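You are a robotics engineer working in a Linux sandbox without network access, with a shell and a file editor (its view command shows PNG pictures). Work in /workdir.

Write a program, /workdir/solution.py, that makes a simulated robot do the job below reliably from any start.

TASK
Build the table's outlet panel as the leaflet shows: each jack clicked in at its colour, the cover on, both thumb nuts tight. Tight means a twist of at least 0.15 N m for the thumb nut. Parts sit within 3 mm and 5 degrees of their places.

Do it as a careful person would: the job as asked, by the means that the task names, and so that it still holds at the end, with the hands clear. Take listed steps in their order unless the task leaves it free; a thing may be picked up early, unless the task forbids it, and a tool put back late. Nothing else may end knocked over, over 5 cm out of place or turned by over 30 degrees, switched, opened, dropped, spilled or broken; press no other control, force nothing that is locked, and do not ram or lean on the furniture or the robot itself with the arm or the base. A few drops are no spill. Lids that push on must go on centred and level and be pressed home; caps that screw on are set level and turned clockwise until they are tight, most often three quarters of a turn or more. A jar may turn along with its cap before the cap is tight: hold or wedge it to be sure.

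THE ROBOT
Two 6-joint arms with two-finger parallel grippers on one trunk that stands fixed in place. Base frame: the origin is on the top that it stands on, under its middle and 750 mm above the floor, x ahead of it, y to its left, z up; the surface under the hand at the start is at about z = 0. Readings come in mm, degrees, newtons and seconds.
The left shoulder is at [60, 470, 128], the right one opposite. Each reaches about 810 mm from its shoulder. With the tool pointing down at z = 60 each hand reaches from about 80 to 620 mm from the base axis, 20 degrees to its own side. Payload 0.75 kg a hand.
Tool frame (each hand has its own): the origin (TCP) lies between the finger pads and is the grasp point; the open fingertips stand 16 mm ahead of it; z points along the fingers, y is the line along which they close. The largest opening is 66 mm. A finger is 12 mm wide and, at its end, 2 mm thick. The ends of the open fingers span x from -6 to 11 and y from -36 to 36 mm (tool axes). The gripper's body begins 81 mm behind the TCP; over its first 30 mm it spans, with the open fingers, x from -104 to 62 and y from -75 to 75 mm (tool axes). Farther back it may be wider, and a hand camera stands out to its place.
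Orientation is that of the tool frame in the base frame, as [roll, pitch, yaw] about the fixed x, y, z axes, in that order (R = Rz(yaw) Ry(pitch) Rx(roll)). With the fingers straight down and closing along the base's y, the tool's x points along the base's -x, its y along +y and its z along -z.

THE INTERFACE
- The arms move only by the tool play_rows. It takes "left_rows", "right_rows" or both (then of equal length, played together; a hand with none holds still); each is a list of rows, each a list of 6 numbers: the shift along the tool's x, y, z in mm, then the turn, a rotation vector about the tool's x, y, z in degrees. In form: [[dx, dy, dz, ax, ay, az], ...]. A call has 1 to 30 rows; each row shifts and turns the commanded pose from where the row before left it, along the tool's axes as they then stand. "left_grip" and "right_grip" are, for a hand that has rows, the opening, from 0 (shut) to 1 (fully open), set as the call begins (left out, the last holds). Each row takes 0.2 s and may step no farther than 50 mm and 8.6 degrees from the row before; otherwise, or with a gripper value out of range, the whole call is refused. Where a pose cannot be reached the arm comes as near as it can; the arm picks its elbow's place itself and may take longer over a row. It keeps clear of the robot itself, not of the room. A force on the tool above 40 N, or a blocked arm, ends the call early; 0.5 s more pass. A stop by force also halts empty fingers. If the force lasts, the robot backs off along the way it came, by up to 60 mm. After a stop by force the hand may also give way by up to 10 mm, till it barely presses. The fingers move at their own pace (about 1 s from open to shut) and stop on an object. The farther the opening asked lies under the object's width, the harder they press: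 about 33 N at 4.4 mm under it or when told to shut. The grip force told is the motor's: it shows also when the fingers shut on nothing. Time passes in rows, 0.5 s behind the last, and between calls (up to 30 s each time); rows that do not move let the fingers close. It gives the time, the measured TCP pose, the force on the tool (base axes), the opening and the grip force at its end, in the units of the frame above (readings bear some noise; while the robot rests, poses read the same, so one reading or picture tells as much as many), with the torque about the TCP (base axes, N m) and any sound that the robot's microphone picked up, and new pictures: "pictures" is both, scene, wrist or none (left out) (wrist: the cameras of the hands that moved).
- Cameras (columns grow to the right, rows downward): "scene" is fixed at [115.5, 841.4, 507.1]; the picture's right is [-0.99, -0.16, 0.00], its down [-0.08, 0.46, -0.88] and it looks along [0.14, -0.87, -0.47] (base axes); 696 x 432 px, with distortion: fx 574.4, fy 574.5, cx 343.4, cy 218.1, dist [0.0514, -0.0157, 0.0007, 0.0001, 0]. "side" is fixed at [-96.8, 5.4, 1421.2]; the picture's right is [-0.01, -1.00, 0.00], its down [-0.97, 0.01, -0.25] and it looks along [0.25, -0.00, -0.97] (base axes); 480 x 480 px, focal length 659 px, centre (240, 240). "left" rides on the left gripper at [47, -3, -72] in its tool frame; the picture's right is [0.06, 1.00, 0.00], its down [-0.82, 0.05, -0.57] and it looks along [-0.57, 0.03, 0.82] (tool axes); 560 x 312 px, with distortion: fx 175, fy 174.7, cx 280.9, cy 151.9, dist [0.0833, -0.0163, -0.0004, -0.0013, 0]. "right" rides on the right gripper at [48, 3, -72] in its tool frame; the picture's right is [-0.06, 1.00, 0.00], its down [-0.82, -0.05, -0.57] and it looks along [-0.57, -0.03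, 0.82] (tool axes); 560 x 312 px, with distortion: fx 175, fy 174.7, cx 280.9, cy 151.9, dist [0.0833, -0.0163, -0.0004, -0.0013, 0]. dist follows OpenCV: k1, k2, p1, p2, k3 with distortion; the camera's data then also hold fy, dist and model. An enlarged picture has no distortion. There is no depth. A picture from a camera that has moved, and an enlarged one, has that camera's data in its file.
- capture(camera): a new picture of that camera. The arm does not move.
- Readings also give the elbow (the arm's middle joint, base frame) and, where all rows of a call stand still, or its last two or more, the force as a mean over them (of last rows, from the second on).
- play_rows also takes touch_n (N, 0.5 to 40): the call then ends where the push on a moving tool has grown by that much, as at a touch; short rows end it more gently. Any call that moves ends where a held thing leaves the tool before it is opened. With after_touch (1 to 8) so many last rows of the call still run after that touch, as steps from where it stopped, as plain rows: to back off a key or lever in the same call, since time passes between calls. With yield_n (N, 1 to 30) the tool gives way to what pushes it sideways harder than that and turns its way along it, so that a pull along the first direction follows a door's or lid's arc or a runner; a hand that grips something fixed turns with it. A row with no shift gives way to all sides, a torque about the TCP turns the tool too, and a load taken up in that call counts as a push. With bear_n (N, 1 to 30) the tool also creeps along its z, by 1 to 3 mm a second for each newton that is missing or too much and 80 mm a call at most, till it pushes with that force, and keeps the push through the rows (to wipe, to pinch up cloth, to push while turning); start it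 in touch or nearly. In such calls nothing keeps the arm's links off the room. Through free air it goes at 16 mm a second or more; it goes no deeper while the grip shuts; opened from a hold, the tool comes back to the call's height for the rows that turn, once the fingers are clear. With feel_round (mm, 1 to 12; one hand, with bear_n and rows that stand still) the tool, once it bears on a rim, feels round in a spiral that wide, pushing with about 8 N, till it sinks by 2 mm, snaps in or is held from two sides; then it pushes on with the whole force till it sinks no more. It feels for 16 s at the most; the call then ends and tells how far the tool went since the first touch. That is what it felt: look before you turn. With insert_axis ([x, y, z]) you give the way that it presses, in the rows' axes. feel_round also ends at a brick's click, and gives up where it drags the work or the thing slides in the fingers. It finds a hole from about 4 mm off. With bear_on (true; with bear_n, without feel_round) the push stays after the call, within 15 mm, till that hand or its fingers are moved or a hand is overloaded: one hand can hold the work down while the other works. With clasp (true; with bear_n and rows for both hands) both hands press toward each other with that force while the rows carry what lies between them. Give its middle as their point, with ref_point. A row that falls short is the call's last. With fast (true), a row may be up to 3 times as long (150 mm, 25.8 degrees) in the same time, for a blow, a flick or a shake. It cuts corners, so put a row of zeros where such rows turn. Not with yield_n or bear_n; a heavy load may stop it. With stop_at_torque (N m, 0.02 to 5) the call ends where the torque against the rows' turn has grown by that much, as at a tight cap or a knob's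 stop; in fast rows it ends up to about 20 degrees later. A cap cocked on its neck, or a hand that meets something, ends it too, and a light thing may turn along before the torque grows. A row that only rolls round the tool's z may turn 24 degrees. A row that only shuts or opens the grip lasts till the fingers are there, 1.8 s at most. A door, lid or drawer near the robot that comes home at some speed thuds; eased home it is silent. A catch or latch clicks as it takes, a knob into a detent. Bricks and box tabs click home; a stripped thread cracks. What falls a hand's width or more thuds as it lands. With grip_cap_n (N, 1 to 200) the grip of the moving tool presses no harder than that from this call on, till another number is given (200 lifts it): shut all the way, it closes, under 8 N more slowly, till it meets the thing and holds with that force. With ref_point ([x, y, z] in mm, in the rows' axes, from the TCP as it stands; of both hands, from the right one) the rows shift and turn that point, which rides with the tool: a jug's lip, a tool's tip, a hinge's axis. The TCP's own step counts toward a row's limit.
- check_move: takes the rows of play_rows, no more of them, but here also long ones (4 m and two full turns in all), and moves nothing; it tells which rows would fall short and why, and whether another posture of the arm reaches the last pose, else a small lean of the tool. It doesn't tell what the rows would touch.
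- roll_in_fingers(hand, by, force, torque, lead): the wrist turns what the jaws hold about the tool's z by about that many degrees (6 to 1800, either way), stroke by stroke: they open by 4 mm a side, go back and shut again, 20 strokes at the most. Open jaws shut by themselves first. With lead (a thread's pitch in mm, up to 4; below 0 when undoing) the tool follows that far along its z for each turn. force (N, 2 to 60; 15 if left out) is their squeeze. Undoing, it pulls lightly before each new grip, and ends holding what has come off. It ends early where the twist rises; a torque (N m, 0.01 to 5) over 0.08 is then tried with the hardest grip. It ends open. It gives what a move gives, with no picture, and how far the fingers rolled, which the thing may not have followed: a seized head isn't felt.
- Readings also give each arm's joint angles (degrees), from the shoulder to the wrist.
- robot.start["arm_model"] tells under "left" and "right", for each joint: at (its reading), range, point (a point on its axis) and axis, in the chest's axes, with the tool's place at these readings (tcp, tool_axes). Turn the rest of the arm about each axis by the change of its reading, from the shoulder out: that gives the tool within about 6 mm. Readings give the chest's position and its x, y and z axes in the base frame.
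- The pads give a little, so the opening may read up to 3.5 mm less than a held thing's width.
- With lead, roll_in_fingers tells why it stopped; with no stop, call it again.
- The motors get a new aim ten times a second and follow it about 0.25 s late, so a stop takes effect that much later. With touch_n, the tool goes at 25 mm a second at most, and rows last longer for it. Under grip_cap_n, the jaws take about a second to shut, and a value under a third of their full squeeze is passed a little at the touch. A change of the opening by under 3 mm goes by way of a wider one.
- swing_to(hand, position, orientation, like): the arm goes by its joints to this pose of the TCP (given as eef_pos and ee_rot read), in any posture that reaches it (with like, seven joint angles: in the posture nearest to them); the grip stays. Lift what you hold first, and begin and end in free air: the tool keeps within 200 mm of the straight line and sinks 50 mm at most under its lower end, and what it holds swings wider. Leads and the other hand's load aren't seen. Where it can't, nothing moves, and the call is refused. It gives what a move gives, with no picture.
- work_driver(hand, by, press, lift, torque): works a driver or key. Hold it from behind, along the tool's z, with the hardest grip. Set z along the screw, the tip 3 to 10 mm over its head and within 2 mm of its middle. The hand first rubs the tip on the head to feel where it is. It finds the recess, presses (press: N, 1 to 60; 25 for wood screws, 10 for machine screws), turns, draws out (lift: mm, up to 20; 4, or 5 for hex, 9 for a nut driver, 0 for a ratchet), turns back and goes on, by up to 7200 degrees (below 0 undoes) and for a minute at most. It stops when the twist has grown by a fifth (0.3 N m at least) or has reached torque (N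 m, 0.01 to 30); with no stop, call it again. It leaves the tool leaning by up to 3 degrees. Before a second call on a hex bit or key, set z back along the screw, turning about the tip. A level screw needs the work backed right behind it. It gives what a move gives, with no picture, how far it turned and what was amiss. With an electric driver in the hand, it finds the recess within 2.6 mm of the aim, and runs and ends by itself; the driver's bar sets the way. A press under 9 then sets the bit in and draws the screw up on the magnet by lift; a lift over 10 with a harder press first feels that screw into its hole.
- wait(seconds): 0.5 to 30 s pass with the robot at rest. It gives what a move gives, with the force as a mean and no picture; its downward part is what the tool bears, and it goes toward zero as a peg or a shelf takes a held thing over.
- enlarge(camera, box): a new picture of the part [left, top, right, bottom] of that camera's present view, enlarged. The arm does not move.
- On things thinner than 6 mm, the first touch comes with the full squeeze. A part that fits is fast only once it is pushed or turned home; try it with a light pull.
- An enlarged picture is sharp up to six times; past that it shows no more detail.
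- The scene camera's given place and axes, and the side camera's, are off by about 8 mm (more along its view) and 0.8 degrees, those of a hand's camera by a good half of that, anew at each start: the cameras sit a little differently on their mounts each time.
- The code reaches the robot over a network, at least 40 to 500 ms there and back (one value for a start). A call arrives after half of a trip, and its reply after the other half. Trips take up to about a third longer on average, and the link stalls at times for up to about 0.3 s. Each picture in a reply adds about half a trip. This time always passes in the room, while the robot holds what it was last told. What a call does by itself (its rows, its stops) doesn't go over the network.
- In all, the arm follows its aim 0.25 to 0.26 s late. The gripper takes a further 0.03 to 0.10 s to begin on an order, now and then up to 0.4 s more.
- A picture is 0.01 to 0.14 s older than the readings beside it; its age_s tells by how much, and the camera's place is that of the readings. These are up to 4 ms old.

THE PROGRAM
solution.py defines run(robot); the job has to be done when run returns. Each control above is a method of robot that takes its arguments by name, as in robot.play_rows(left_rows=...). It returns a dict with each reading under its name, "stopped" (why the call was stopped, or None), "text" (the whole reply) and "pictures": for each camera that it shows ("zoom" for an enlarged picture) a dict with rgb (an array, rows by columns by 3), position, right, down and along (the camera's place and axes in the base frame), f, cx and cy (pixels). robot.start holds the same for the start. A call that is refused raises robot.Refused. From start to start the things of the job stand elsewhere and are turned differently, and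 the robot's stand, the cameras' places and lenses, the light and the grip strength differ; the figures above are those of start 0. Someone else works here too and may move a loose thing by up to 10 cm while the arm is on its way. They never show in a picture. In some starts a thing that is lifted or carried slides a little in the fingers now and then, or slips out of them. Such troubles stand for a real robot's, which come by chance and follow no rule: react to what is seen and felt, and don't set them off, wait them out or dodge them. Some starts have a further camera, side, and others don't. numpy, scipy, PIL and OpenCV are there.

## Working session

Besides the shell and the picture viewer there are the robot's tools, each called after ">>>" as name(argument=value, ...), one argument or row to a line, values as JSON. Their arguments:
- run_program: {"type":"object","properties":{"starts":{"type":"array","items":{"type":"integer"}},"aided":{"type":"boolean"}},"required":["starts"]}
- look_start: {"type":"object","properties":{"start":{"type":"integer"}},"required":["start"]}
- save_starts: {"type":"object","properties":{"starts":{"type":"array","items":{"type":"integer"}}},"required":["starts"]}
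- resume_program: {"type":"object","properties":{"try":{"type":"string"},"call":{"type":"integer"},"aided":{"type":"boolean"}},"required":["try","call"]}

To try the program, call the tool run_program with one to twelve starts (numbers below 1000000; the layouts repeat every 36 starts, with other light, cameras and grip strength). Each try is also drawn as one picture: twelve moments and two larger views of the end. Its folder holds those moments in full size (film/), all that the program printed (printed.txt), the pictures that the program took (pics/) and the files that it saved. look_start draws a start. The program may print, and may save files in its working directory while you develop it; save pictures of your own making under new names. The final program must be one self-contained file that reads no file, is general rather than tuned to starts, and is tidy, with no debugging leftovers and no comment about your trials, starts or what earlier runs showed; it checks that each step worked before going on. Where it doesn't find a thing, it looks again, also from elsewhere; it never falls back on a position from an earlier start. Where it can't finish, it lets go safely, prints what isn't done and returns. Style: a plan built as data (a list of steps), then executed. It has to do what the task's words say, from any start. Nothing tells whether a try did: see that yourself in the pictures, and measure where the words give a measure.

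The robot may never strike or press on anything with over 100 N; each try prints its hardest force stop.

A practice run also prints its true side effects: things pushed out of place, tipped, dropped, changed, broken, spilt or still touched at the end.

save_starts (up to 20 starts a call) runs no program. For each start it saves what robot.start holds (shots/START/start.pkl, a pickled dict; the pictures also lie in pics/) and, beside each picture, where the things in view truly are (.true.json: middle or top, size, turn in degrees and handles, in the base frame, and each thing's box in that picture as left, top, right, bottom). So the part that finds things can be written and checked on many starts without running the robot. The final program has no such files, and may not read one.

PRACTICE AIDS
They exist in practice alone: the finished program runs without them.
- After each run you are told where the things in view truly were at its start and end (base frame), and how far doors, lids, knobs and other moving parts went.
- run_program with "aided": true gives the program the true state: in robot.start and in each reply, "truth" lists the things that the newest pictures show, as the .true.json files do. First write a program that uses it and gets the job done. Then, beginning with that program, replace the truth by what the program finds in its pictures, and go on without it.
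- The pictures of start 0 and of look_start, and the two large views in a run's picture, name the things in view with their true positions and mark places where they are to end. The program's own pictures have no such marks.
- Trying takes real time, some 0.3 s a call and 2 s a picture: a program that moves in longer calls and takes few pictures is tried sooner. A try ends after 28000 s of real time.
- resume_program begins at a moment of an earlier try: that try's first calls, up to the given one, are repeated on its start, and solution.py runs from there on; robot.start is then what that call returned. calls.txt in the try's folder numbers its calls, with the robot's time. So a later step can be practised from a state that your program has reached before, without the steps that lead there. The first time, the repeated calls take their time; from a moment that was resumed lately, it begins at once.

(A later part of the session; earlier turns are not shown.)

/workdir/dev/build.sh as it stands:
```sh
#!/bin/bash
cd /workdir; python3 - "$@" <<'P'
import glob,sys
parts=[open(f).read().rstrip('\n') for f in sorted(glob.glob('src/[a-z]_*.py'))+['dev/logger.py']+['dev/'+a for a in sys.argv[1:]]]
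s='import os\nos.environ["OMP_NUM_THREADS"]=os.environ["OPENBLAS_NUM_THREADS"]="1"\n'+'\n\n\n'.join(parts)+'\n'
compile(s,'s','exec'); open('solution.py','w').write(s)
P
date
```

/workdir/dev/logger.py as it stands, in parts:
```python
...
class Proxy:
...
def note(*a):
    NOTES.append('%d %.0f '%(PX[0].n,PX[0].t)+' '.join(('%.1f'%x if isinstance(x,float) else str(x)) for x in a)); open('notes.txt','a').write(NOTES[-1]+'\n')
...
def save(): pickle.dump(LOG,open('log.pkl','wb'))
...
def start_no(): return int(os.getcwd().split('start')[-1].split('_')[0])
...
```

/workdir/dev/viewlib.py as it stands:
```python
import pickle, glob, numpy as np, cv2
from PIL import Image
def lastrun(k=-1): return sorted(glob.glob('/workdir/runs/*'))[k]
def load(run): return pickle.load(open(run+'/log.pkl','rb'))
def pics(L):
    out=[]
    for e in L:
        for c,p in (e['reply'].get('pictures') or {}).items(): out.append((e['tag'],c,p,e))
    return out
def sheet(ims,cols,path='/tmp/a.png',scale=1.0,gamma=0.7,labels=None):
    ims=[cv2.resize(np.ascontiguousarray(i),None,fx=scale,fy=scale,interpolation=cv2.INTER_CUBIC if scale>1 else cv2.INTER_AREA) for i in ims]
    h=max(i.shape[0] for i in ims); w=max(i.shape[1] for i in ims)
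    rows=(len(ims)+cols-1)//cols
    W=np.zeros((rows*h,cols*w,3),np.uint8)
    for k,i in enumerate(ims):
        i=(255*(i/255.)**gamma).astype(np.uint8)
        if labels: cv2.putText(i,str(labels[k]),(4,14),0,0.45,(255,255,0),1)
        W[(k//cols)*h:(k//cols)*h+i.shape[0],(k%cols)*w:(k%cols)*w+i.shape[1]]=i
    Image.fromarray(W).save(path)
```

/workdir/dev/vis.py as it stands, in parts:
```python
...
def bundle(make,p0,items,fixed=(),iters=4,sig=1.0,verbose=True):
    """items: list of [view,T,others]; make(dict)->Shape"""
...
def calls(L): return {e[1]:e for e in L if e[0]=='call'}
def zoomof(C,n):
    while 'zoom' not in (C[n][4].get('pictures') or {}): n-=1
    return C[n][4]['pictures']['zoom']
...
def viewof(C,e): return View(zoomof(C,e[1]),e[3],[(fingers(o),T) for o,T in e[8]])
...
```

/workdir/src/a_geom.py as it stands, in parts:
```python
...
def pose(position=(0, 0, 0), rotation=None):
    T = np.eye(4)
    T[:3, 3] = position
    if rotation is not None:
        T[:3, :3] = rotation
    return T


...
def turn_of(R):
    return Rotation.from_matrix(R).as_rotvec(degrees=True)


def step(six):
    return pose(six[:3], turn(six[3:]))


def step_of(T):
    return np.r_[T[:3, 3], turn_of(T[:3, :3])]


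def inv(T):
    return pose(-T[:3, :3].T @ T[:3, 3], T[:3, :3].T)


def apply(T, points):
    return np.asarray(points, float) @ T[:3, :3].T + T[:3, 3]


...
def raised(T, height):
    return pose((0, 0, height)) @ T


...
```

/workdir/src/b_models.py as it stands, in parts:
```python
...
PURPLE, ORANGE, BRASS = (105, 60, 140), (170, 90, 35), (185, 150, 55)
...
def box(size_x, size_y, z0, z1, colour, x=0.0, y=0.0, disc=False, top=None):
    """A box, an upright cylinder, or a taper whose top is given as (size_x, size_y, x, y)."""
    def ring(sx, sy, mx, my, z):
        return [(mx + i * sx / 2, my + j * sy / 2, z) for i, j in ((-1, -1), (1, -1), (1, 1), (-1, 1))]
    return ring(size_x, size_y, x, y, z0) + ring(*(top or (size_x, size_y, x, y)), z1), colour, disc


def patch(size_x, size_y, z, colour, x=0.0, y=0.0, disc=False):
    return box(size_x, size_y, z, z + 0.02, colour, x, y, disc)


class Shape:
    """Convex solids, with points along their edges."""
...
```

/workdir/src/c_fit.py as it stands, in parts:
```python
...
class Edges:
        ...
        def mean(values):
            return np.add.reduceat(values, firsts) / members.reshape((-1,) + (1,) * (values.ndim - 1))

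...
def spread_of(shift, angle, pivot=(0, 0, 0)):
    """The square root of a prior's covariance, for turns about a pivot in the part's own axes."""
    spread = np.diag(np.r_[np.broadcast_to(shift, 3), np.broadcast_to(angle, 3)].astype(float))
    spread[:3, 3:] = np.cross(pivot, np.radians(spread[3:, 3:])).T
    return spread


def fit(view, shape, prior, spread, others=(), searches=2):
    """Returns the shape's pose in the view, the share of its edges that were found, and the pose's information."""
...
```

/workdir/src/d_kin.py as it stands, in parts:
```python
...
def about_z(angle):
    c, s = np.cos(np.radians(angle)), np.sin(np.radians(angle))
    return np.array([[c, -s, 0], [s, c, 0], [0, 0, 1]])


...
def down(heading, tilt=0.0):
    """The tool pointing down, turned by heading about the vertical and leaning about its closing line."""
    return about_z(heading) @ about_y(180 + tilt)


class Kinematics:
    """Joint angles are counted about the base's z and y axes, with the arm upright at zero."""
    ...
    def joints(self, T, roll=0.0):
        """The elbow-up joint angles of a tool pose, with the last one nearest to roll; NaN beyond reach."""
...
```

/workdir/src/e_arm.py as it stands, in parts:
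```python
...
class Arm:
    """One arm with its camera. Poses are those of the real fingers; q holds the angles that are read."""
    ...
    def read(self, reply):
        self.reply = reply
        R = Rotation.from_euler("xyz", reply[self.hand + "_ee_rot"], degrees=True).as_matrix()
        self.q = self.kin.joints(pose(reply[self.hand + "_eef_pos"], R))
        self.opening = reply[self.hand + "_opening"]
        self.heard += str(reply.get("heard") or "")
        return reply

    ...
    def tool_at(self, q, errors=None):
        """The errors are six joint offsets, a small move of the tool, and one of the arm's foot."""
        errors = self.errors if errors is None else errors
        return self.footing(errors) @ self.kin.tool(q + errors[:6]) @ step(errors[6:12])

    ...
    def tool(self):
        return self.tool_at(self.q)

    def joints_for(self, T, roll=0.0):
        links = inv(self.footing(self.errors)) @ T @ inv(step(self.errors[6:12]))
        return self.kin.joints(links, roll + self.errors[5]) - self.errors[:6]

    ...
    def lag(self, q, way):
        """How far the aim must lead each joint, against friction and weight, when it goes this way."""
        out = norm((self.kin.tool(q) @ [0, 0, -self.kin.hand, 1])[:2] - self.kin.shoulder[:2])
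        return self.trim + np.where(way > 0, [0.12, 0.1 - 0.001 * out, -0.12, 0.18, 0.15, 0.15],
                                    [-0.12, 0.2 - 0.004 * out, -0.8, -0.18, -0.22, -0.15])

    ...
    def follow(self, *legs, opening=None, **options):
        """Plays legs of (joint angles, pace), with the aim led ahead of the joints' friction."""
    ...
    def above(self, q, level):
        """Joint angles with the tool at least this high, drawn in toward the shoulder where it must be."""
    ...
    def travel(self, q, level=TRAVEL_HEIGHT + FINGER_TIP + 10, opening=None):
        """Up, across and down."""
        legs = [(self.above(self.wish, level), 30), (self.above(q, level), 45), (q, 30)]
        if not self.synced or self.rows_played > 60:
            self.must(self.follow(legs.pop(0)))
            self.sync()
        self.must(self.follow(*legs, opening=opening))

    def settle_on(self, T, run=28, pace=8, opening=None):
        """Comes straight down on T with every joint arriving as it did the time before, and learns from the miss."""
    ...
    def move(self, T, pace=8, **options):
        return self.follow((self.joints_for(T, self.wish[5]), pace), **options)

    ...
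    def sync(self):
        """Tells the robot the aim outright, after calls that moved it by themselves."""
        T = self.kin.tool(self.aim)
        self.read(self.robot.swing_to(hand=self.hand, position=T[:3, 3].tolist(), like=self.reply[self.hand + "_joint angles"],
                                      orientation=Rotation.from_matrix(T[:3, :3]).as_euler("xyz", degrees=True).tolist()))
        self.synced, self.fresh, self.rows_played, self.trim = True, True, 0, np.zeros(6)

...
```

View /tmp/a.png

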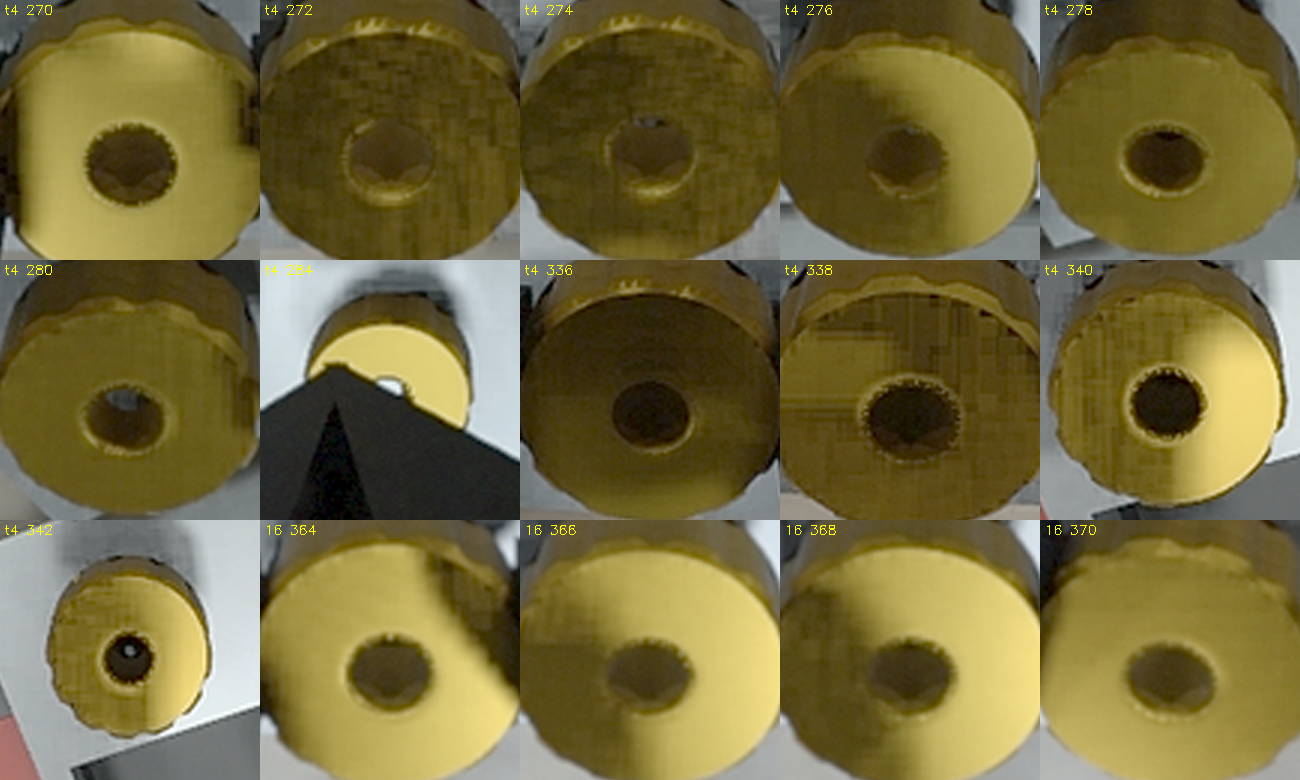

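```bash
cd /workdir/dev && cat > t39.py <<'E'
from vis import *
S={}; items=[]
for run in sorted(glob.glob('/workdir/runs/01[234]*')):
    L=load(run); C=calls(L); last=None; s=int(run.split('start')[1])
    for e in L:
        if e[0]=='fit' and e[2] not in(None,'chassis') and e[9]>0: last=e
        if e[0]=='call' and any(e[3].get(h+'_grip')==0 for h in('left','right')) and last:
            z=last[5][0][2,3]; S.setdefault(last[2],[]).append(round(z,1))
            if last[2]=='nut': items.append((run,last,viewof(C,last)))
            last=None
for k,a in S.items(): print(k,sorted(map(float,a)))
its=[]
for run,e,v in items:
    T=e[5][0].copy(); z=0 if abs(T[1,3])<100 else 4.8; eye=v.camera[:3,3]; top=apply(T,(0,0,12)); T[:3,3]=eye+(top-eye)*(eye[2]-z-12)/(eye[2]-top[2])-(0,0,12); T[:3,:3]=np.eye(3)
    its.append([v,T,[],np.diag([1e-2,1e-2,1e4,1e4,1e4,1e4])])
mk=lambda p:Shape([box(p['d'],p['d'],0,p['c'],BRASS,disc=True),patch(p['o'],p['o'],p['h'],(30,25,15),disc=True)])
p=bundle(mk,dict(d=25.,c=11.4,h=12,o=7.5),its,iters=6)
print([round(float(fit(v,mk(p),T,spread_of(2,.5))[0][2,3]-T[2,3]),1) for v,T,_,_ in its])
E
python3 t39.py
```

```text
mains [-0.2, 0.7, 0.9, 1.1, 1.1, 2.0, 5.8]
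fuse [-1.5, -1.3, 1.6]
charger [-1.8, -1.6, -0.7, 0.7]
video [4.0, 4.0]
white carrier [0.2, 0.9, 1.3, 6.3, 6.6]
black carrier [-1.7, -1.4, 0.2, 0.4, 5.0, 5.4]
red jack [-2.3, 0.4, 0.5, 1.2]
yellow jack [0.8, 0.9, 3.9]
blue jack [-1.6, -1.1, -0.9]
barrier [3.1, 4.1]
cover [-0.2, -0.1, 0.2, 0.8, 1.1]
end block [-0.9, -0.6, -0.2, -0.1, 0.8, 1.6, 2.3, 2.3, 2.4, 6.4]
nut [1.0, 3.7, 4.2, 5.1, 6.3, 8.7, 66.1]
blank [-0.8]
green jack [-1.6, 4.0]
rms 0.62 d=24.61(0.11) c=12.80(0.25) h=12.00(1.00) o=7.50(1.00)
[0.1, 0.9, 0.3, -0.1, -0.7, 0.2, -2.0]
```

```bash
cd /workdir/dev && cat > t40.py <<'E'
from vis import *
L=load('/workdir/runs/014_start4'); C=calls(L); last=None
for n,e in C.items():
    t=e[4].get('truth')
    if t:
        cur=[(x['name'][:9],x['centre'],x['tilt'],x['foot_top_z']) for x in t if x['name'] in('end block','outlet cover','outlet chassis')]
        if cur!=last: print(n,e[2],cur)
        last=cur
print(len(t),[x['name'] for x in t])
ims=[C[n][4]['pictures']['right']['rgb'][40:230,150:410] for n in(23,27,29,31,36,38,47,58)]
sheet(ims,4,scale=1.3,gamma=.6)
E
python3 t40.py
```

```text
1 play_rows [('outlet ch', [346.0, -70.0, 27.0], 0, [0.0, 54.0]), ('end block', [347.0, -237.0, 33.0], 0, [17.0, 49.0]), ('end block', [346.0, 98.0, 32.0], 5, [15.0, 49.0]), ('outlet co', [346.0, -69.0, 40.0], 0, [28.0, 52.0])]
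32 play_rows [('outlet ch', [346.0, -70.0, 27.0], 0, [0.0, 54.0]), ('end block', [347.0, -237.0, 33.0], 0, [17.0, 49.0]), ('end block', [346.0, 98.0, 32.0], 5, [15.0, 49.0]), ('outlet co', [347.0, -70.0, 40.0], 0, [28.0, 52.0])]
33 play_rows [('outlet ch', [336.0, -71.0, 27.0], 0, [0.0, 54.0]), ('end block', [327.0, -238.0, 32.0], 5, [14.0, 49.0]), ('end block', [345.0, 97.0, 32.0], 4, [15.0, 49.0]), ('outlet co', [335.0, -72.0, 40.0], 0, [28.0, 52.0])]
34 play_rows [('outlet ch', [334.0, -72.0, 27.0], 0, [0.0, 54.0]), ('end block', [322.0, -239.0, 32.0], 5, [14.0, 49.0]), ('end block', [345.0, 95.0, 32.0], 4, [15.0, 49.0]), ('outlet co', [333.0, -73.0, 40.0], 0, [28.0, 52.0])]
37 play_rows [('outlet ch', [334.0, -72.0, 27.0], 0, [0.0, 54.0]), ('end block', [322.0, -239.0, 32.0], 5, [15.0, 49.0]), ('end block', [345.0, 95.0, 32.0], 4, [15.0, 49.0]), ('outlet co', [333.0, -73.0, 40.0], 0, [28.0, 52.0])]
38 capture [('outlet ch', [334.0, -72.0, 27.0], 0, [0.0, 54.0]), ('end block', [322.0, -239.0, 32.0], 5, [14.0, 49.0]), ('end block', [345.0, 96.0, 32.0], 4, [15.0, 49.0]), ('outlet co', [333.0, -73.0, 40.0], 0, [28.0, 52.0])]
39 play_rows [('outlet ch', [333.0, -72.0, 27.0], 0, [0.0, 54.0]), ('end block', [321.0, -239.0, 32.0], 2, [16.0, 49.0]), ('end block', [346.0, 96.0, 32.0], 2, [16.0, 49.0]), ('outlet co', [333.0, -71.0, 40.0], 0, [29.0, 52.0])]
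40 capture [('outlet ch', [333.0, -72.0, 27.0], 0, [0.0, 54.0]), ('end block', [321.0, -239.0, 32.0], 2, [16.0, 49.0]), ('end block', [346.0, 96.0, 32.0], 2, [16.0, 49.0]), ('outlet co', [333.0, -71.0, 40.0], 0, [28.0, 52.0])]
41 play_rows [('outlet ch', [333.0, -72.0, 27.0], 0, [0.0, 54.0]), ('end block', [321.0, -239.0, 32.0], 2, [16.0, 49.0]), ('end block', [346.0, 96.0, 32.0], 5, [15.0, 49.0]), ('outlet co', [333.0, -71.0, 40.0], 0, [28.0, 52.0])]
43 play_rows [('outlet ch', [330.0, -72.0, 27.0], 0, [0.0, 54.0]), ('end block', [314.0, -239.0, 32.0], 2, [16.0, 49.0]), ('end block', [345.0, 95.0, 32.0], 5, [15.0, 49.0]), ('outlet co', [330.0, -71.0, 40.0], 0, [28.0, 52.0])]
44 play_rows [('outlet ch', [323.0, -74.0, 27.0], 0, [0.0, 54.0]), ('end block', [301.0, -241.0, 32.0], 5, [15.0, 49.0]), ('end block', [345.0, 92.0, 32.0], 4, [15.0, 49.0]), ('outlet co', [323.0, -76.0, 40.0], 0, [28.0, 52.0])]
55 play_rows [('outlet ch', [322.0, -75.0, 27.0], 0, [0.0, 54.0]), ('end block', [299.0, -241.0, 32.0], 5, [15.0, 49.0]), ('end block', [346.0, 91.0, 32.0], 4, [15.0, 49.0]), ('outlet co', [322.0, -76.0, 40.0], 0, [28.0, 52.0])]
65 play_rows [('outlet ch', [322.0, -75.0, 27.0], 0, [0.0, 54.0]), ('end block', [299.0, -241.0, 32.0], 5, [14.0, 49.0]), ('end block', [346.0, 91.0, 32.0], 4, [15.0, 49.0]), ('outlet co', [322.0, -76.0, 40.0], 0, [28.0, 52.0])]
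66 play_rows [('outlet ch', [322.0, -75.0, 27.0], 0, [0.0, 54.0]), ('end block', [298.0, -241.0, 32.0], 5, [15.0, 49.0]), ('end block', [346.0, 91.0, 32.0], 4, [15.0, 49.0]), ('outlet co', [321.0, -76.0, 40.0], 0, [28.0, 52.0])]
16 ['outlet chassis', 'mains module', 'jack carrier', 'video module', 'jack carrier', 'fuse module', 'mains module', 'blank module', 'charger module', 'barrier', 'end block', 'end block', 'outlet cover', 'data jack', 'data jack', 'data jack']
```

View /tmp/a.png

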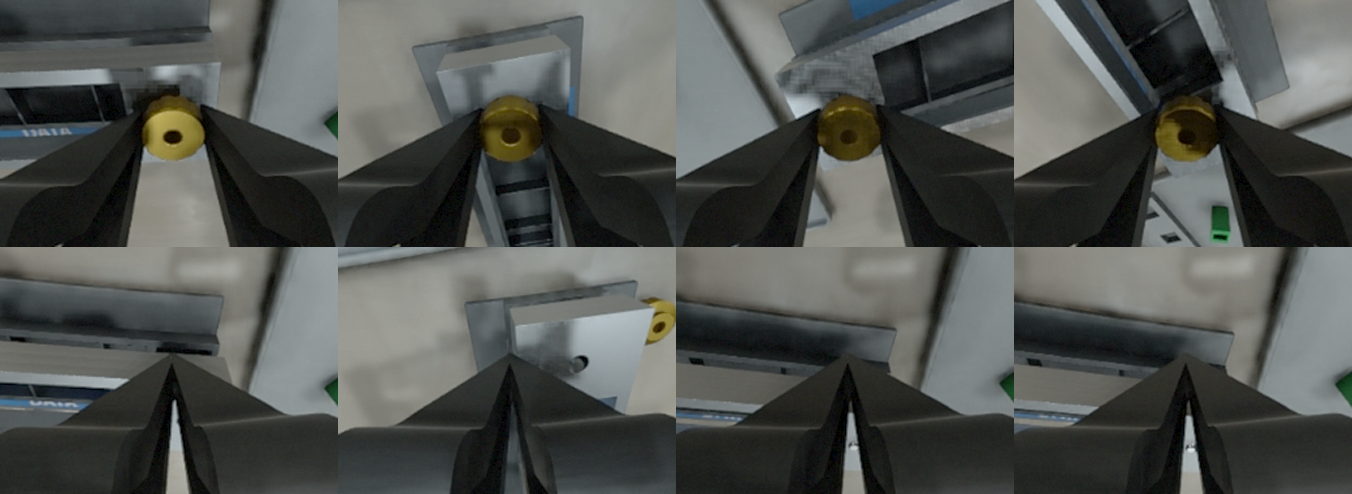

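```bash
cd /workdir && sed -n '/ROUTE end/,/state 15/p' runs/013_start4/notes.txt | grep  "ROUTE\|down\|SEATED\|wide\|miss\|reloc cover" | cut -c1-120 | tail -42; cd dev; cat > t41.py <<'E'
from vis import *
L=load('/workdir/runs/013_start4'); C=calls(L)
import re
ns=[int(l.split()[0]) for l in open('/workdir/runs/013_start4/notes.txt') if 'SEATED' in l][:3]+[257]
ims=[zoomof(C,n)['rgb'] for n in ns]
L=load('/workdir/runs/014_start4'); C=calls(L)
ims+=[zoomof(C,n)['rgb'] for n in (17,21)]
sheet(ims,3,scale=.8,gamma=.55)
E
python3 t41.py
```

```text
127 252 ROUTE end block right 0 41.8 2 True [ 354.1 -239. ]
141 284   wide 0.87 0.80 [ 0.8  0.1 -0.5  0.   0.1 -0.2]
143 288   miss [ 0.6  0.6 50.9 -0.  -0.3 -0.1]
144 294 down end block [-8.6, -7.5, 28.4] None
144 294   miss [-0.3  0.8  7.   0.1  0.4  0.1]
151 304   wide 0.80 0.88 [ 0.8  0.1  1.4  0.5 -0.7 -0.7]
153 308   miss [-1.4 -0.6 52.   0.3  0.3 -0.1]
155 312   miss [-0.3  1.1 50.5 -0.2 -0.1 -0.1]
157 315   miss [-0.5  0.5 52.   0.   0.1 -0.1]
158 321 down end block [-4.3, -4.3, 31.5] None
158 321   miss [-0.6  0.6  8.7  0.1  0.2  0.4]
165 331   wide 0.84 0.85 [-0.   0.2  0.5 -0.1 -0.1  0.3]
167 335   miss [ 0.2  0.7 52.  -0.1 -0.4  0.3]
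169 339   miss [-0.6  0.8 50.8 -0.4 -0.1  0. ]
170 345 down end block [1.4, -0.6, 7.3] None
170 345   miss [-0.2 -0.  -0.4 -0.2  0.1 -0.2]
174 351 SEATED end block [ 0.2 -0.2  0.6  0.   0.2  0.1]
174 351 ROUTE end block right -30 41.8 12 True [354.   97.9]
192 387   wide 0.85 0.81 [-1.2  0.1 -0.4  0.   2.6 -0.1]
194 391   miss [ 0.4  1.6 49.5  0.2 -0.1  0.3]
196 394   miss [ 0.8 -0.6 52.3  0.1 -0.2 -0.2]
198 398   miss [-1.4 -0.8 50.8 -0.  -0.  -0.2]
200 402   miss [ 0.5 -2.4 51.4 -0.1 -0.1 -0. ]
202 406   miss [-2.4  0.4 50.7  0.   0.3  0. ]
204 410   miss [-0.   0.6 51.3  0.  -0.1  0. ]
205 415 down end block [1.0, -2.4, 10.4] None
205 415   miss [0.6 0.2 0.8 0.  0.1 0.3]
209 421 SEATED end block [ 0.  -0.1  1.2 -0.  -0.   0.2]
209 421 ROUTE cover right 0 50.5 3 True [354.  -70.6]
213 432 reloc cover 0.92 [ 1.8  0.4 -0.2 -0.  -0.3 -0.1]
215 436 reloc cover 0.77 [-0.1  0.   0.1 -0.2  0.3 -0. ]
217 439 reloc cover 0.73 [-0.  -0.3 -0.3 -0.2  0.  -0.1]
219 443 reloc cover 0.71 [-0.   0.1 -0.2 -0.2  0.1  0. ]
229 464   wide 0.81 0.80 [ 0.2 -0.4 -0.4 -1.  -0.9  0.2]
231 468   miss [-0.2  1.9 26.5 -0.   0.2  0.3]
233 472   miss [ 0.5  3.  26.6  0.1 -0.2 -0.1]
235 476   miss [-0.4 -0.6 28.2 -0.1  0.2  0.1]
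236 480 down cover [2.2, 2.7, 11.0] None
236 480   miss [-0.4 -1.2  0.8 -0.   0.3  0.1]
240 486 reloc cover 0.81 [ 0.   0.   1.8  2.2 -0.1  0. ]
240 486 SEATED cover [ 0.   0.   1.8  2.2 -0.1  0. ]
```

View /tmp/a.png

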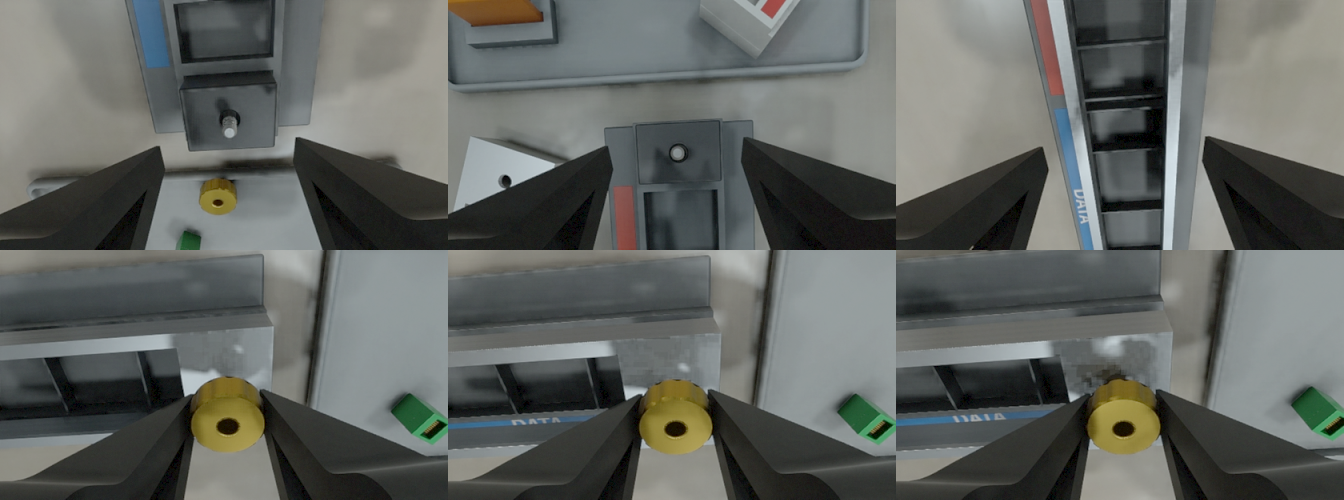

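```bash
cd /workdir && sed -n '/ROUTE blank/,/FAIL/p' runs/013_start0/notes.txt | cut -c1-120 | head -20;  sed -n '/ROUTE cover/,/FAIL/p' runs/013_start0/notes.txt | grep -v "chassis\|reloc\|hold" | cut -c1-120 | head -42; grep -h "SEATED\|down \|push\|PRESS" runs/013_start[03]/notes.txt | grep -v "cover" | cut -c1-100 | awk '{$1="";$2="";printf "%s;",$0} /SEATED/{print ""}'
```

```text
359 556 ROUTE blank left 0 42.0 2 False [170.   0.]
363 572 reloc blank 0.75 [-0.4  0.5 -2.5 -0.  -0.2 -0.1]
365 575 reloc blank 0.76 [ 0.2 -0.4 -0.3  0.   0.2  0.1]
365 575 over [ 0.  -0.6 -2.1  0.2 -0.2  0.1]
368 580 shut 41.1 42.0 [-0.3  0.2  1.2  0.  -0.3  0.1] [ 0.3  0.4  1.1  0.1  0.3 -0. ]
373 588   wide 0.70 0.73 [-0.2  0.1 -0.  -0.1 -1.  -0. ]
373 588   hold 0.73 [0. 0. 0. 0. 0. 0.]
374 590 set [-0.  -0.5  0.5 -0.4 -0.4  0.2]
377 594 ROUTE blank right 0 42.0 2 True [ 406.8 -151. ]
384 606 reloc blank 0.75 [-0.1 -0.8 -1.1 -0.  -0.2  0.3]
386 609 reloc blank 0.07 [ 0.  -0.5  0.1  0.   0.   0. ]
386 609 FAIL  File "solution.py", line 1249, in pick
636 1049 ROUTE cover right -10 50.5 7 True [406.7 -15.4]
645 1064 over [-0.4  0.1 -0.7  0.9  0.2 -0. ]
648 1069 shut 49.9 50.5 [-0.1 -0.9 -0.1 -0.1 -0.  -0.2] [ 0.8  0.6  1.4 -0.3  0.2  0.1]
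653 1075   wide 0.73 0.73 [-0.   0.1 -0.2  0.8  0.1 -0.3]
655 1078   miss [-0.8  1.6 25.6 -0.1  0.1  0.3]
657 1082   miss [-0.1  0.4 27.3  0.4  0.1  0.2]
659 1085   miss [ 0.5  1.8 29.4 -0.  -0.2  0.3]
661 1088   miss [ 0.4 -2.9 28.2  0.  -0.3 -0.2]
663 1090   miss [-0.6  2.4 25.6  0.1  0.1 -0.3]
665 1094   miss [-0.3 -2.  25.6 -0.4  0.  -0.1]
667 1097   miss [-0.3  1.5 27.2  0.5 -0.1 -0.2]
673 1102   wide 0.65 0.67 [ 0.1  0.2 -0.2  1.  -0.7 -0.4]
675 1105   miss [-1.5  0.2 25.7  0.   0.3  0.1]
677 1108   miss [ 0.7  1.5 28.6  0.4 -0.  -0.4]
679 1111   miss [-0.3 -2.4 26.   0.1  0.1  0. ]
681 1114   miss [-0.8  1.4 25.7  0.3 -0.   0.2]
683 1117   miss [ 0.  -1.2 25.1 -0.2  0.3 -0.1]
685 1120   miss [ 0.8  0.4 26.8  0.2 -0.3  0.5]
687 1123   miss [ 0.1  0.5 28.2  0.1 -0.2  0.4]
693 1129   wide 0.65 0.66 [ 0.1  0.2 -0.2  1.  -0.7 -0.3]
695 1132   miss [ 1.6  0.9 26.8  0.1 -0.2  0.4]
697 1136   miss [ 1.2 -0.9 26.5 -0.4 -0.2  0.1]
699 1139   miss [-1.2  0.7 27.6  0.4  0.4 -0.3]
701 1142   miss [-0.2 -1.7 27.4 -0.3  0.2 -0.1]
703 1145   miss [-0.6  0.4 27.4  0.2 -0.2 -0.6]
705 1148   miss [-0.3 -0.9 26.  -0.4 -0.1  0.3]
707 1151   miss [ 0.3  0.7 26.9  0.3  0.2  0.5]
713 1157   wide 0.67 0.68 [ 0.2  0.2 -0.2  1.1 -0.8 -0.3]
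715 1160   miss [-0.   0.4 29.2  0.  -0.   0.4]
717 1163   miss [-0.3 -1.  26.7 -0.4 -0.  -0.3]
719 1166   miss [ 0.5  1.  28.1  0.2 -0.2 -0.7]
721 1169   miss [ 0.5 -1.7 26.5  0.1  0.1  0.1]
723 1172   miss [-0.9  1.7 28.6  0.3  0.1  0. ]
725 1175   miss [ 0.4 -2.  26.7 -0.5 -0.1  0.1]
727 1178   miss [ 0.2  1.8 26.7  0.5 -0.3  0.1]
727 1178 FAIL ^^^^^^^^^^^^^^^^^^^^^^^^^^^^^^^^^^^^^^^^^^^^^^^^^^^^
  down barrier [1.3, -2.5, 5.2] None;  SEATED barrier [-0.1 -0.3 -0.8 -0.2 0.2 0.1];
  down mains [3.0, -4.2, 9.2] None;  SEATED mains [-0.1 -0.1 1. 0.1 -0. 0.2];
  down mains [1.7, 0.5, 8.1] None;  SEATED mains [ 0.3 -0.6 0.9 -0. -0.5 -0.2];
  down fuse [6.5, -7.1, 11.5] None;  SEATED fuse [-0. 0.2 -0.1 -0. 0. 0.4];
  down charger [7.6, -8.9, 10.3] None;  SEATED charger [ 0.6 0.1 0.2 0.2 -0.2 0.5];
  down video [-0.5, 1.8, 8.3] None;  SEATED video [-0.2 -0.6 1. -0. -0.1 -0.3];
  down white carrier [7.8, -7.3, 10.1] None;  SEATED white carrier [ 0.2 0.5 1.2 -0.1 0.1 -0.1];
  down black carrier [2.5, 1.6, 8.4] None;  SEATED black carrier [-0.1 -0.6 1.3 -0.2 -0.1 0.1];
  down red jack [6.4, 6.5, 13.3] None;  push 0 [ 0.8 0.6 -5.8] [1.4, 0.6, 13.8];  push 4 [ 0.8 0.7 -5.8] [2.2, 1.6, 17.9];  push 8 [ 0.8 0.6 -5.7] [0.3, -0.6, 21.0];  push 12 [ 0.8 0.7 -5.6] [-0.5, -0.7, 25.3];  PRESS;  push 0 [ 0.8 -0.2 -4.6] [3.9, 3.6, 11.0] snap;  SEATED red jack [-0.2 -0.2 0.3 -0. 0. 0.6];
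  down yellow jack [6.5, 6.6, 14.3] None;  push 0 [-0.1 -0.3 -6.7] [4.3, 4.4, 14.9];  push 4 [-0.1 -0.3 -6.7] [1.5, 1.8, 19.3];  push 8 [-0.1 -0.2 -6.7] [0.1, 0.8, 22.6];  push 12 [-0.1 -0.2 -6.7] [-0.8, -0.2, 28.1];  PRESS;  push 0 [ 0.4 0.1 -4.8] [4.9, 3.8, 16.4] snap;  SEATED yellow jack [ 0.1 -0.1 -0.1 -0. 0. 0. ];
  down blue jack [2.6, 2.7, 9.4] None;  SEATED blue jack [ 0. -0. 0.6 0. 0. 0.4];
  down green jack [4.4, 4.7, 12.5] None;  SEATED green jack [ 0.2 -0. 0.4 0. 0. -0.1];
  down end block [0.0, -0.9, 10.8] None;  SEATED end block [ 0. 0.1 0.6 -0. 0.2 0.5];
  down end block [-2.0, 1.7, 21.6] None;  down end block [1.4, -1.0, 17.9] None;  down end block [1.3, -1.8, 8.2] None;  SEATED end block [ 0.3 0.1 0.6 0.1 0.2 -0.1];
  down white carrier [2.4, 0.9, 15.5] None;  SEATED white carrier [-0.1 0.3 0.9 -0.2 -0.3 0.1];
  down black carrier [1.8, 0.9, 13.0] None;  SEATED black carrier [-0.4 -0.1 1. -0.4 -0.2 0.2];
  down red jack [5.0, 4.8, 9.7] None;  SEATED red jack [-0.3 -0.1 0.6 0. 0. -0. ];
  down yellow jack [1.4, 0.4, 6.3] None;  push 0 [-0.6 0.5 -2.1] [3.2, 1.2, 10.6] snap;  SEATED yellow jack [ 0.3 -0.1 -0.7 0. 0.1 -0.2];
  down blue jack [-1.8, -2.3, 7.5] None;  SEATED blue jack [ 0.2 -0.1 0.6 0. 0. 0.4];
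  down green jack [1.6, 0.8, 7.1] None;  SEATED green jack [-0.1 0. 1.3 -0. -0. 0.6];
```

```bash
cd /workdir/dev && cat > t42.py <<'E'
from vis import *
import sys
def aims(run):
    L=load('/workdir/runs/'+run); C=calls(L); s0=pickle.load(open('/workdir/shots/%s/start.pkl'%run.split('start')[1],'rb'))
    K={h:Kinematics(s0,h) for h in('left','right')}; T={}; out={}
    for n,e in C.items():
        if e[2]=='swing_to': T[e[3]['hand']]=pose(e[3]['position'],Rotation.from_euler('xyz',e[3]['orientation'],degrees=True).as_matrix())
        if e[2]=='play_rows':
            for h in K:
                if h+'_rows' in e[3] and h in T:
                    for r in e[3][h+'_rows']: T[h]=T[h]@step(np.array(r))
                    q=K[h].joints(pose(e[4][h+'_eef_pos'],Rotation.from_euler('xyz',e[4][h+'_ee_rot'],degrees=True).as_matrix()))
                    out[n]=(h,K[h].joints(T[h]),q,len(e[3][h+'_rows']),K[h])
    return out,C
if __name__=='__main__':
    A,C=aims('013_start0')
    for n in list(range(654,668,2))+list(range(674,688,2)):
        h,a,q,k,_=A[n]; print(n,k,'aim',a-A[654][1],'q-aim',q-a)
    print(A[654][1])
    A,C=aims('013_start4')
    for n in list(range(193,205,2)):
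        h,a,q,k,_=A[n]; print(n,k,'aim',a-A[193][1],'q-aim',q-a)
    print(a)
E
python3 t42.py
```

```text
654 8 aim [0. 0. 0. 0. 0. 0.] q-aim [ 0.04  0.72  0.26 -0.31  0.24  0.29]
656 9 aim [-0.1   0.36 -0.81  0.12  0.59  0.18] q-aim [-0.06  0.76 -0.03 -0.25  0.39  0.33]
658 9 aim [-0.02  0.14 -0.36 -0.18  0.04  0.42] q-aim [ 0.01  0.72  0.1  -0.18  0.27  0.27]
660 9 aim [-0.13  0.56 -0.7  -0.32  0.11  0.6 ] q-aim [-0.13  0.67 -0.12  0.03  0.32  0.03]
662 9 aim [ 0.09  0.25 -0.06 -0.42 -0.11  0.56] q-aim [ 0.07  0.87 -0.16 -0.46  0.46  0.3 ]
664 9 aim [-0.01  0.64 -0.96 -0.56  0.37  0.2 ] q-aim [-0.02  0.82 -0.02 -0.2   0.36  0.27]
666 9 aim [ 0.    0.57 -1.04 -0.17  0.81  0.14] q-aim [-0.07  0.7   0.19 -0.23  0.2   0.21]
674 8 aim [ 0.2   0.7  -1.05 -0.51  0.86  0.41] q-aim [-0.07  0.25  0.75 -0.55 -0.15  0.17]
676 9 aim [ 0.22  0.74 -1.25 -0.44  0.85  0.49] q-aim [-0.09  0.69 -0.12 -0.29  0.48  0.36]
678 9 aim [ 0.14  0.88 -1.19 -0.64  0.57  0.08] q-aim [-0.17  0.7  -0.08 -0.26  0.48  0.24]
680 9 aim [ 0.32  0.49 -0.63 -0.63  0.37  0.3 ] q-aim [-0.12  0.39  0.49 -0.28  0.24  0.22]
682 9 aim [ 0.35  0.56 -1.   -0.89  0.51  0.52] q-aim [-0.18  0.91 -0.17 -0.33  0.54  0.17]
684 9 aim [ 0.28  0.4  -0.93 -0.55  0.63  0.34] q-aim [-0.09  0.71  0.07 -0.3   0.26  0.29]
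686 9 aim [ 0.34  0.32 -0.85 -0.93  0.58  0.96] q-aim [-0.17  0.64 -0.01 -0.02  0.5  -0.11]
[ 50.81  41.26  56.8    5.24  74.81 -45.22]
193 9 aim [0. 0. 0. 0. 0. 0.] q-aim [ 0.08  0.32  0.64 -0.15 -0.09 -0.01]
195 9 aim [-0.01 -0.02 -0.13 -0.25  0.07  0.28] q-aim [ 0.02  0.26  0.41 -0.17 -0.03  0.34]
197 9 aim [ 0.01 -0.06  0.04 -0.32  0.09  0.16] q-aim [-0.05  0.1   0.63 -0.34 -0.15  0.4 ]
199 9 aim [ 0.08  0.14 -0.43 -0.38  0.37  0.26] q-aim [-0.19  0.46  0.11 -0.25  0.07  0.19]
201 9 aim [ 0.17 -0.1   0.1  -0.34  0.14  0.25] q-aim [-0.18  0.03  0.91 -0.41  0.02  0.17]
203 9 aim [ 0.19  0.09 -0.17 -0.25  0.06  0.24] q-aim [-0.11  0.08  0.79 -0.27 -0.1   0.17]
[ 57.15  42.21  55.53  20.06  59.04 139.68]
```

```bash
cd /workdir && cat > dev/e11.py <<'E'
def run(robot):
    robot=Proxy(robot); s=start_no(); rng=np.random.default_rng(s)
    arm=Arm(robot,'right'); arm.sync(); R={}
    r,tilt,head={0:(500,-10,0),1:(370,0,60),2:(560,-20,30),3:(250,0,0)}[s]
    P=arm.kin.shoulder[:2]+r*about_z(35)[:2,0]; T0=pose((*P,115),down(35+head,tilt))
    arm.travel(arm.joints_for(raised(T0,50)))
    def raw(aims):
        rows=[]
        for a in aims: rows.append(step_of(inv(arm.kin.tool(arm.aim))@arm.kin.tool(a)).tolist()); arm.aim=a
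        arm.read(robot.play_rows(right_rows=rows))
    def frozen(T,q3):
        q=arm.joints_for(T,arm.wish[5]); idx=[0,1,3,4,5]; q[2]=q3; out=about_z(q[0])[:,0]
        def f(x):
            p=q.copy(); p[idx]=x; E=arm.tool_at(p); w=turn_of(E[:3,:3]@T[:3,:3].T)
            return np.r_[apply(E,(0,0,33))-apply(T,(0,0,33)),w[2],w@out]
        q[idx]=least_squares(f,q[idx]).x; return q
    err=lambda T:np.r_[about_z(-35)@(apply(arm.tool,(0,0,33))-apply(T,(0,0,33))),about_z(-35)@turn_of(arm.tool[:3,:3]@T[:3,:3].T)]
    for name,run_,pace in(('slow',28,8),('mid',40,20),('fast',47,48),('frozen',30,20)):
        for k in range(8):
            if arm.rows_played>60: arm.sync()
            T=pose(np.r_[rng.normal(0,1.5,2),0])@T0; arm.trim[:]=0
            if name!='frozen':
                arm.settle_on(T,run_,pace); R.setdefault(name,[]).append(np.r_[err(T),arm.q-arm.wish]); arm.trim[:]=0
                if name=='slow': arm.move(raised(T,-8),3); R.setdefault('slow+8',[]).append(np.r_[err(raised(T,-8)),arm.q-arm.wish])
            else:
                top=frozen(raised(T,18),arm.joints_for(T)[2])
                arm.follow((arm.above(arm.wish,T[2,3]+45),20),(top-(0.5,3,3,1.2,0,1.2),30),(top-(0.5,0,0,1.2,0,1.2),20)); q3=arm.q[2]
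                for tag,hs in(('frozen',(12,6,0)),('frozen+8',(-2.7,-5.3,-8))):
                    aims=[]
                    for h in hs:
                        q=frozen(raised(T,h),q3); way=np.where(abs(q-arm.wish)>1e-3,np.sign(q-arm.wish),arm.way); way[[0,3,5]]=1; arm.way=way; a=q+arm.lag(q,way); a[2]=q3-0.45; aims.append(a); arm.wish=q
                    raw(aims); R.setdefault(tag,[]).append(np.r_[err(raised(T,h)),arm.q-arm.wish])
    np.set_printoptions(precision=2)
    for k,a in R.items(): a=np.array(a)[1:]; note('%-8s'%k,'sd',a.std(0),'mean',a.mean(0))
    save()
E
dev/build.sh e11.py
```

```text
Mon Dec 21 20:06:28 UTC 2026
```

>>> run_program(
  starts=[0,1,2,3],
)

```text
start 0: the program ran to its end; ended at 121 s after 63 calls; force stops 0; side effects: none; picture: runs/015_start0/film.png
truly, at the start (base frame, mm): outlet chassis middle [400.0, -20.0, 27.0], turned -90.0 degrees; mains module middle [543.0, 322.0, 18.0], turned -81.0 degrees; jack carrier middle [387.0, 261.0, 23.0], turned 64.0 degrees; video module middle [452.0, 313.0, 23.0], turned -106.0 degrees; jack carrier middle [139.0, 112.0, 18.0], turned 36.0 degrees; fuse module middle [163.0, 190.0, 18.0], turned 130.0 degrees; mains module middle [515.0, 40.0, 18.0], turned -129.0 degrees; blank module middle [218.0, 239.0, 18.0], turned -10.0 degrees; charger module middle [222.0, 321.0, 18.0], turned 55.0 degrees; barrier middle [300.0, 230.0, 21.0], turned -90.0 degrees; end block middle [245.0, -172.0, 16.0], turned 2.0 degrees; end block middle [470.0, -350.0, 21.0], turned -68.0 degrees; outlet cover middle [303.0, -12.0, 12.0], turned -90.0 degrees; data jack middle [300.0, -351.0, 18.0], turned -90.0 degrees; data jack middle [272.0, -262.0, 18.0], turned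 -147.0 degrees; data jack middle [217.0, -386.0, 13.0], turned 95.0 degrees
truly, at the end (base frame, mm): outlet chassis middle [400.0, -20.0, 27.0], turned -90.0 degrees; mains module middle [543.0, 322.0, 18.0], turned -81.0 degrees; jack carrier middle [387.0, 261.0, 23.0], turned 64.0 degrees; video module middle [452.0, 313.0, 23.0], turned -106.0 degrees; jack carrier middle [139.0, 112.0, 18.0], turned 36.0 degrees; fuse module middle [163.0, 190.0, 18.0], turned 130.0 degrees; mains module middle [515.0, 40.0, 18.0], turned -129.0 degrees; blank module middle [218.0, 239.0, 18.0], turned -10.0 degrees; charger module middle [222.0, 321.0, 18.0], turned 55.0 degrees; barrier middle [300.0, 230.0, 21.0], turned -90.0 degrees; end block middle [245.0, -172.0, 16.0], turned 2.0 degrees; end block middle [470.0, -350.0, 21.0], turned -68.0 degrees; outlet cover middle [303.0, -12.0, 12.0], turned -90.0 degrees; data jack middle [300.0, -351.0, 18.0], turned -90.0 degrees; data jack middle [272.0, -262.0, 18.0], turned -147.0 degrees; data jack middle [217.0, -386.0, 13.0], turned 95.0 degrees

start 1: the program ran to its end; ended at 116 s after 62 calls; force stops 0; side effects: none; picture: runs/015_start1/film.png
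truly, at the start (base frame, mm): outlet chassis middle [430.0, -27.0, 27.0], turned -82.0 degrees; mains module middle [453.0, 347.0, 23.0], turned 22.0 degrees; jack carrier middle [527.0, 248.0, 18.0], turned 90.0 degrees; video module middle [552.0, 353.0, 18.0], turned 28.0 degrees; jack carrier middle [368.0, 357.0, 23.0], turned 34.0 degrees; fuse module middle [156.0, 217.0, 18.0], turned -96.0 degrees; mains module middle [380.0, 230.0, 23.0], turned -90.0 degrees; blank module middle [290.0, 350.0, 23.0], turned 92.0 degrees; charger module middle [162.0, 158.0, 18.0], turned -51.0 degrees; barrier middle [300.0, 230.0, 21.0], turned -90.0 degrees; end block middle [432.0, -260.0, 21.0], turned -76.0 degrees; end block middle [324.0, -465.0, 16.0], turned 154.0 degrees; outlet cover middle [290.0, -11.0, 12.0], turned -93.0 degrees; data jack middle [189.0, -244.0, 13.0], turned -30.0 degrees; data jack middle [271.0, -251.0, 18.0], turned -49.0 degrees; data jack middle [127.0, -317.0, 13.0], turned -74.0 degrees
truly, at the end (base frame, mm): outlet chassis middle [430.0, -27.0, 27.0], turned -82.0 degrees; mains module middle [453.0, 347.0, 23.0], turned 22.0 degrees; jack carrier middle [527.0, 248.0, 18.0], turned 90.0 degrees; video module middle [552.0, 353.0, 18.0], turned 28.0 degrees; jack carrier middle [368.0, 357.0, 23.0], turned 34.0 degrees; fuse module middle [156.0, 217.0, 18.0], turned -96.0 degrees; mains module middle [380.0, 230.0, 23.0], turned -90.0 degrees; blank module middle [290.0, 350.0, 23.0], turned 92.0 degrees; charger module middle [162.0, 158.0, 18.0], turned -51.0 degrees; barrier middle [300.0, 230.0, 21.0], turned -90.0 degrees; end block middle [432.0, -260.0, 21.0], turned -76.0 degrees; end block middle [324.0, -465.0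, 16.0], turned 154.0 degrees; outlet cover middle [290.0, -11.0, 12.0], turned -93.0 degrees; data jack middle [189.0, -244.0, 13.0], turned -30.0 degrees; data jack middle [271.0, -251.0, 18.0], turned -49.0 degrees; data jack middle [127.0, -317.0, 13.0], turned -74.0 degrees

start 2: the program ran to its end; ended at 117 s after 63 calls; force stops 0; side effects: none; picture: runs/015_start2/film.png
truly, at the start (base frame, mm): outlet chassis middle [390.0, -30.0, 27.0], turned -86.0 degrees; mains module middle [433.0, 357.0, 23.0], turned -89.0 degrees; jack carrier middle [559.0, 349.0, 18.0], turned 27.0 degrees; video module middle [485.0, 55.0, 18.0], turned -161.0 degrees; jack carrier middle [344.0, 320.0, 23.0], turned 89.0 degrees; fuse module middle [461.0, 290.0, 23.0], turned -145.0 degrees; mains module middle [210.0, 100.0, 18.0], turned 71.0 degrees; blank module middle [191.0, 349.0, 18.0], turned -137.0 degrees; charger module middle [198.0, 234.0, 18.0], turned 96.0 degrees; barrier middle [300.0, 230.0, 21.0], turned -90.0 degrees; end block middle [191.0, -347.0, 16.0], turned 0.0 degrees; end block middle [463.0, -276.0, 21.0], turned -112.0 degrees; outlet cover middle [284.0, -15.0, 12.0], turned -91.0 degrees; data jack middle [274.0, -407.0, 18.0], turned -161.0 degrees; data jack middle [126.0, -155.0, 13.0], turned 179.0 degrees; data jack middle [209.0, -404.0, 13.0], turned 73.0 degrees
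truly, at the end (base frame, mm): outlet chassis middle [390.0, -30.0, 27.0], turned -86.0 degrees; mains module middle [433.0, 357.0, 23.0], turned -89.0 degrees; jack carrier middle [559.0, 349.0, 18.0], turned 27.0 degrees; video module middle [485.0, 55.0, 18.0], turned -161.0 degrees; jack carrier middle [344.0, 320.0, 23.0], turned 89.0 degrees; fuse module middle [461.0, 290.0, 23.0], turned -145.0 degrees; mains module middle [210.0, 100.0, 18.0], turned 71.0 degrees; blank module middle [191.0, 349.0, 18.0], turned -137.0 degrees; charger module middle [198.0, 234.0, 18.0], turned 96.0 degrees; barrier middle [300.0, 230.0, 21.0], turned -90.0 degrees; end block middle [191.0, -347.0, 16.0], turned 0.0 degrees; end block middle [463.0, -276.0, 21.0], turned -112.0 degrees; outlet cover middle [284.0, -15.0, 12.0], turned -91.0 degrees; data jack middle [274.0, -407.0, 18.0], turned -161.0 degrees; data jack middle [126.0, -155.0, 13.0], turned 179.0 degrees; data jack middle [209.0, -404.0, 13.0], turned 73.0 degrees

start 3: the program ran to its end; ended at 139 s after 63 calls; force stops 0; side effects: none; picture: runs/015_start3/film.png
truly, at the start (base frame, mm): outlet chassis middle [400.0, -70.0, 27.0], turned -90.0 degrees; mains module middle [518.0, 381.0, 18.0], turned 171.0 degrees; jack carrier middle [495.0, 41.0, 18.0], turned 103.0 degrees; video module middle [437.0, 161.0, 23.0], turned 85.0 degrees; jack carrier middle [454.0, 248.0, 23.0], turned 83.0 degrees; fuse module middle [172.0, 110.0, 18.0], turned 104.0 degrees; mains module middle [553.0, 239.0, 18.0], turned -173.0 degrees; blank module middle [272.0, 303.0, 23.0], turned 5.0 degrees; charger module middle [288.0, 229.0, 23.0], turned -93.0 degrees; barrier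 middle [300.0, 180.0, 21.0], turned -90.0 degrees; end block middle [498.0, -100.0, 16.0], turned -131.0 degrees; end block middle [502.0, -230.0, 16.0], turned 166.0 degrees; outlet cover middle [304.0, -73.0, 12.0], turned -89.0 degrees; data jack middle [104.0, -288.0, 13.0], turned 55.0 degrees; data jack middle [358.0, -319.0, 18.0], turned -84.0 degrees; data jack middle [215.0, -395.0, 13.0], turned -64.0 degrees
truly, at the end (base frame, mm): outlet chassis middle [400.0, -70.0, 27.0], turned -90.0 degrees; mains module middle [518.0, 381.0, 18.0], turned 171.0 degrees; jack carrier middle [495.0, 41.0, 18.0], turned 103.0 degrees; video module middle [437.0, 161.0, 23.0], turned 85.0 degrees; jack carrier middle [454.0, 248.0, 23.0], turned 83.0 degrees; fuse module middle [172.0, 110.0, 18.0], turned 104.0 degrees; mains module middle [553.0, 239.0, 18.0], turned -173.0 degrees; blank module middle [272.0, 303.0, 23.0], turned 5.0 degrees; charger module middle [288.0, 229.0, 23.0], turned -93.0 degrees; barrier middle [300.0, 180.0, 21.0], turned -90.0 degrees; end block middle [498.0, -100.0, 16.0], turned -131.0 degrees; end block middle [502.0, -230.0, 16.0], turned 166.0 degrees; outlet cover middle [304.0, -73.0, 12.0], turned -89.0 degrees; data jack middle [104.0, -288.0, 13.0], turned 55.0 degrees; data jack middle [358.0, -319.0, 18.0], turned -84.0 degrees; data jack middle [215.0, -395.0, 13.0], turned -64.0 degrees
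```

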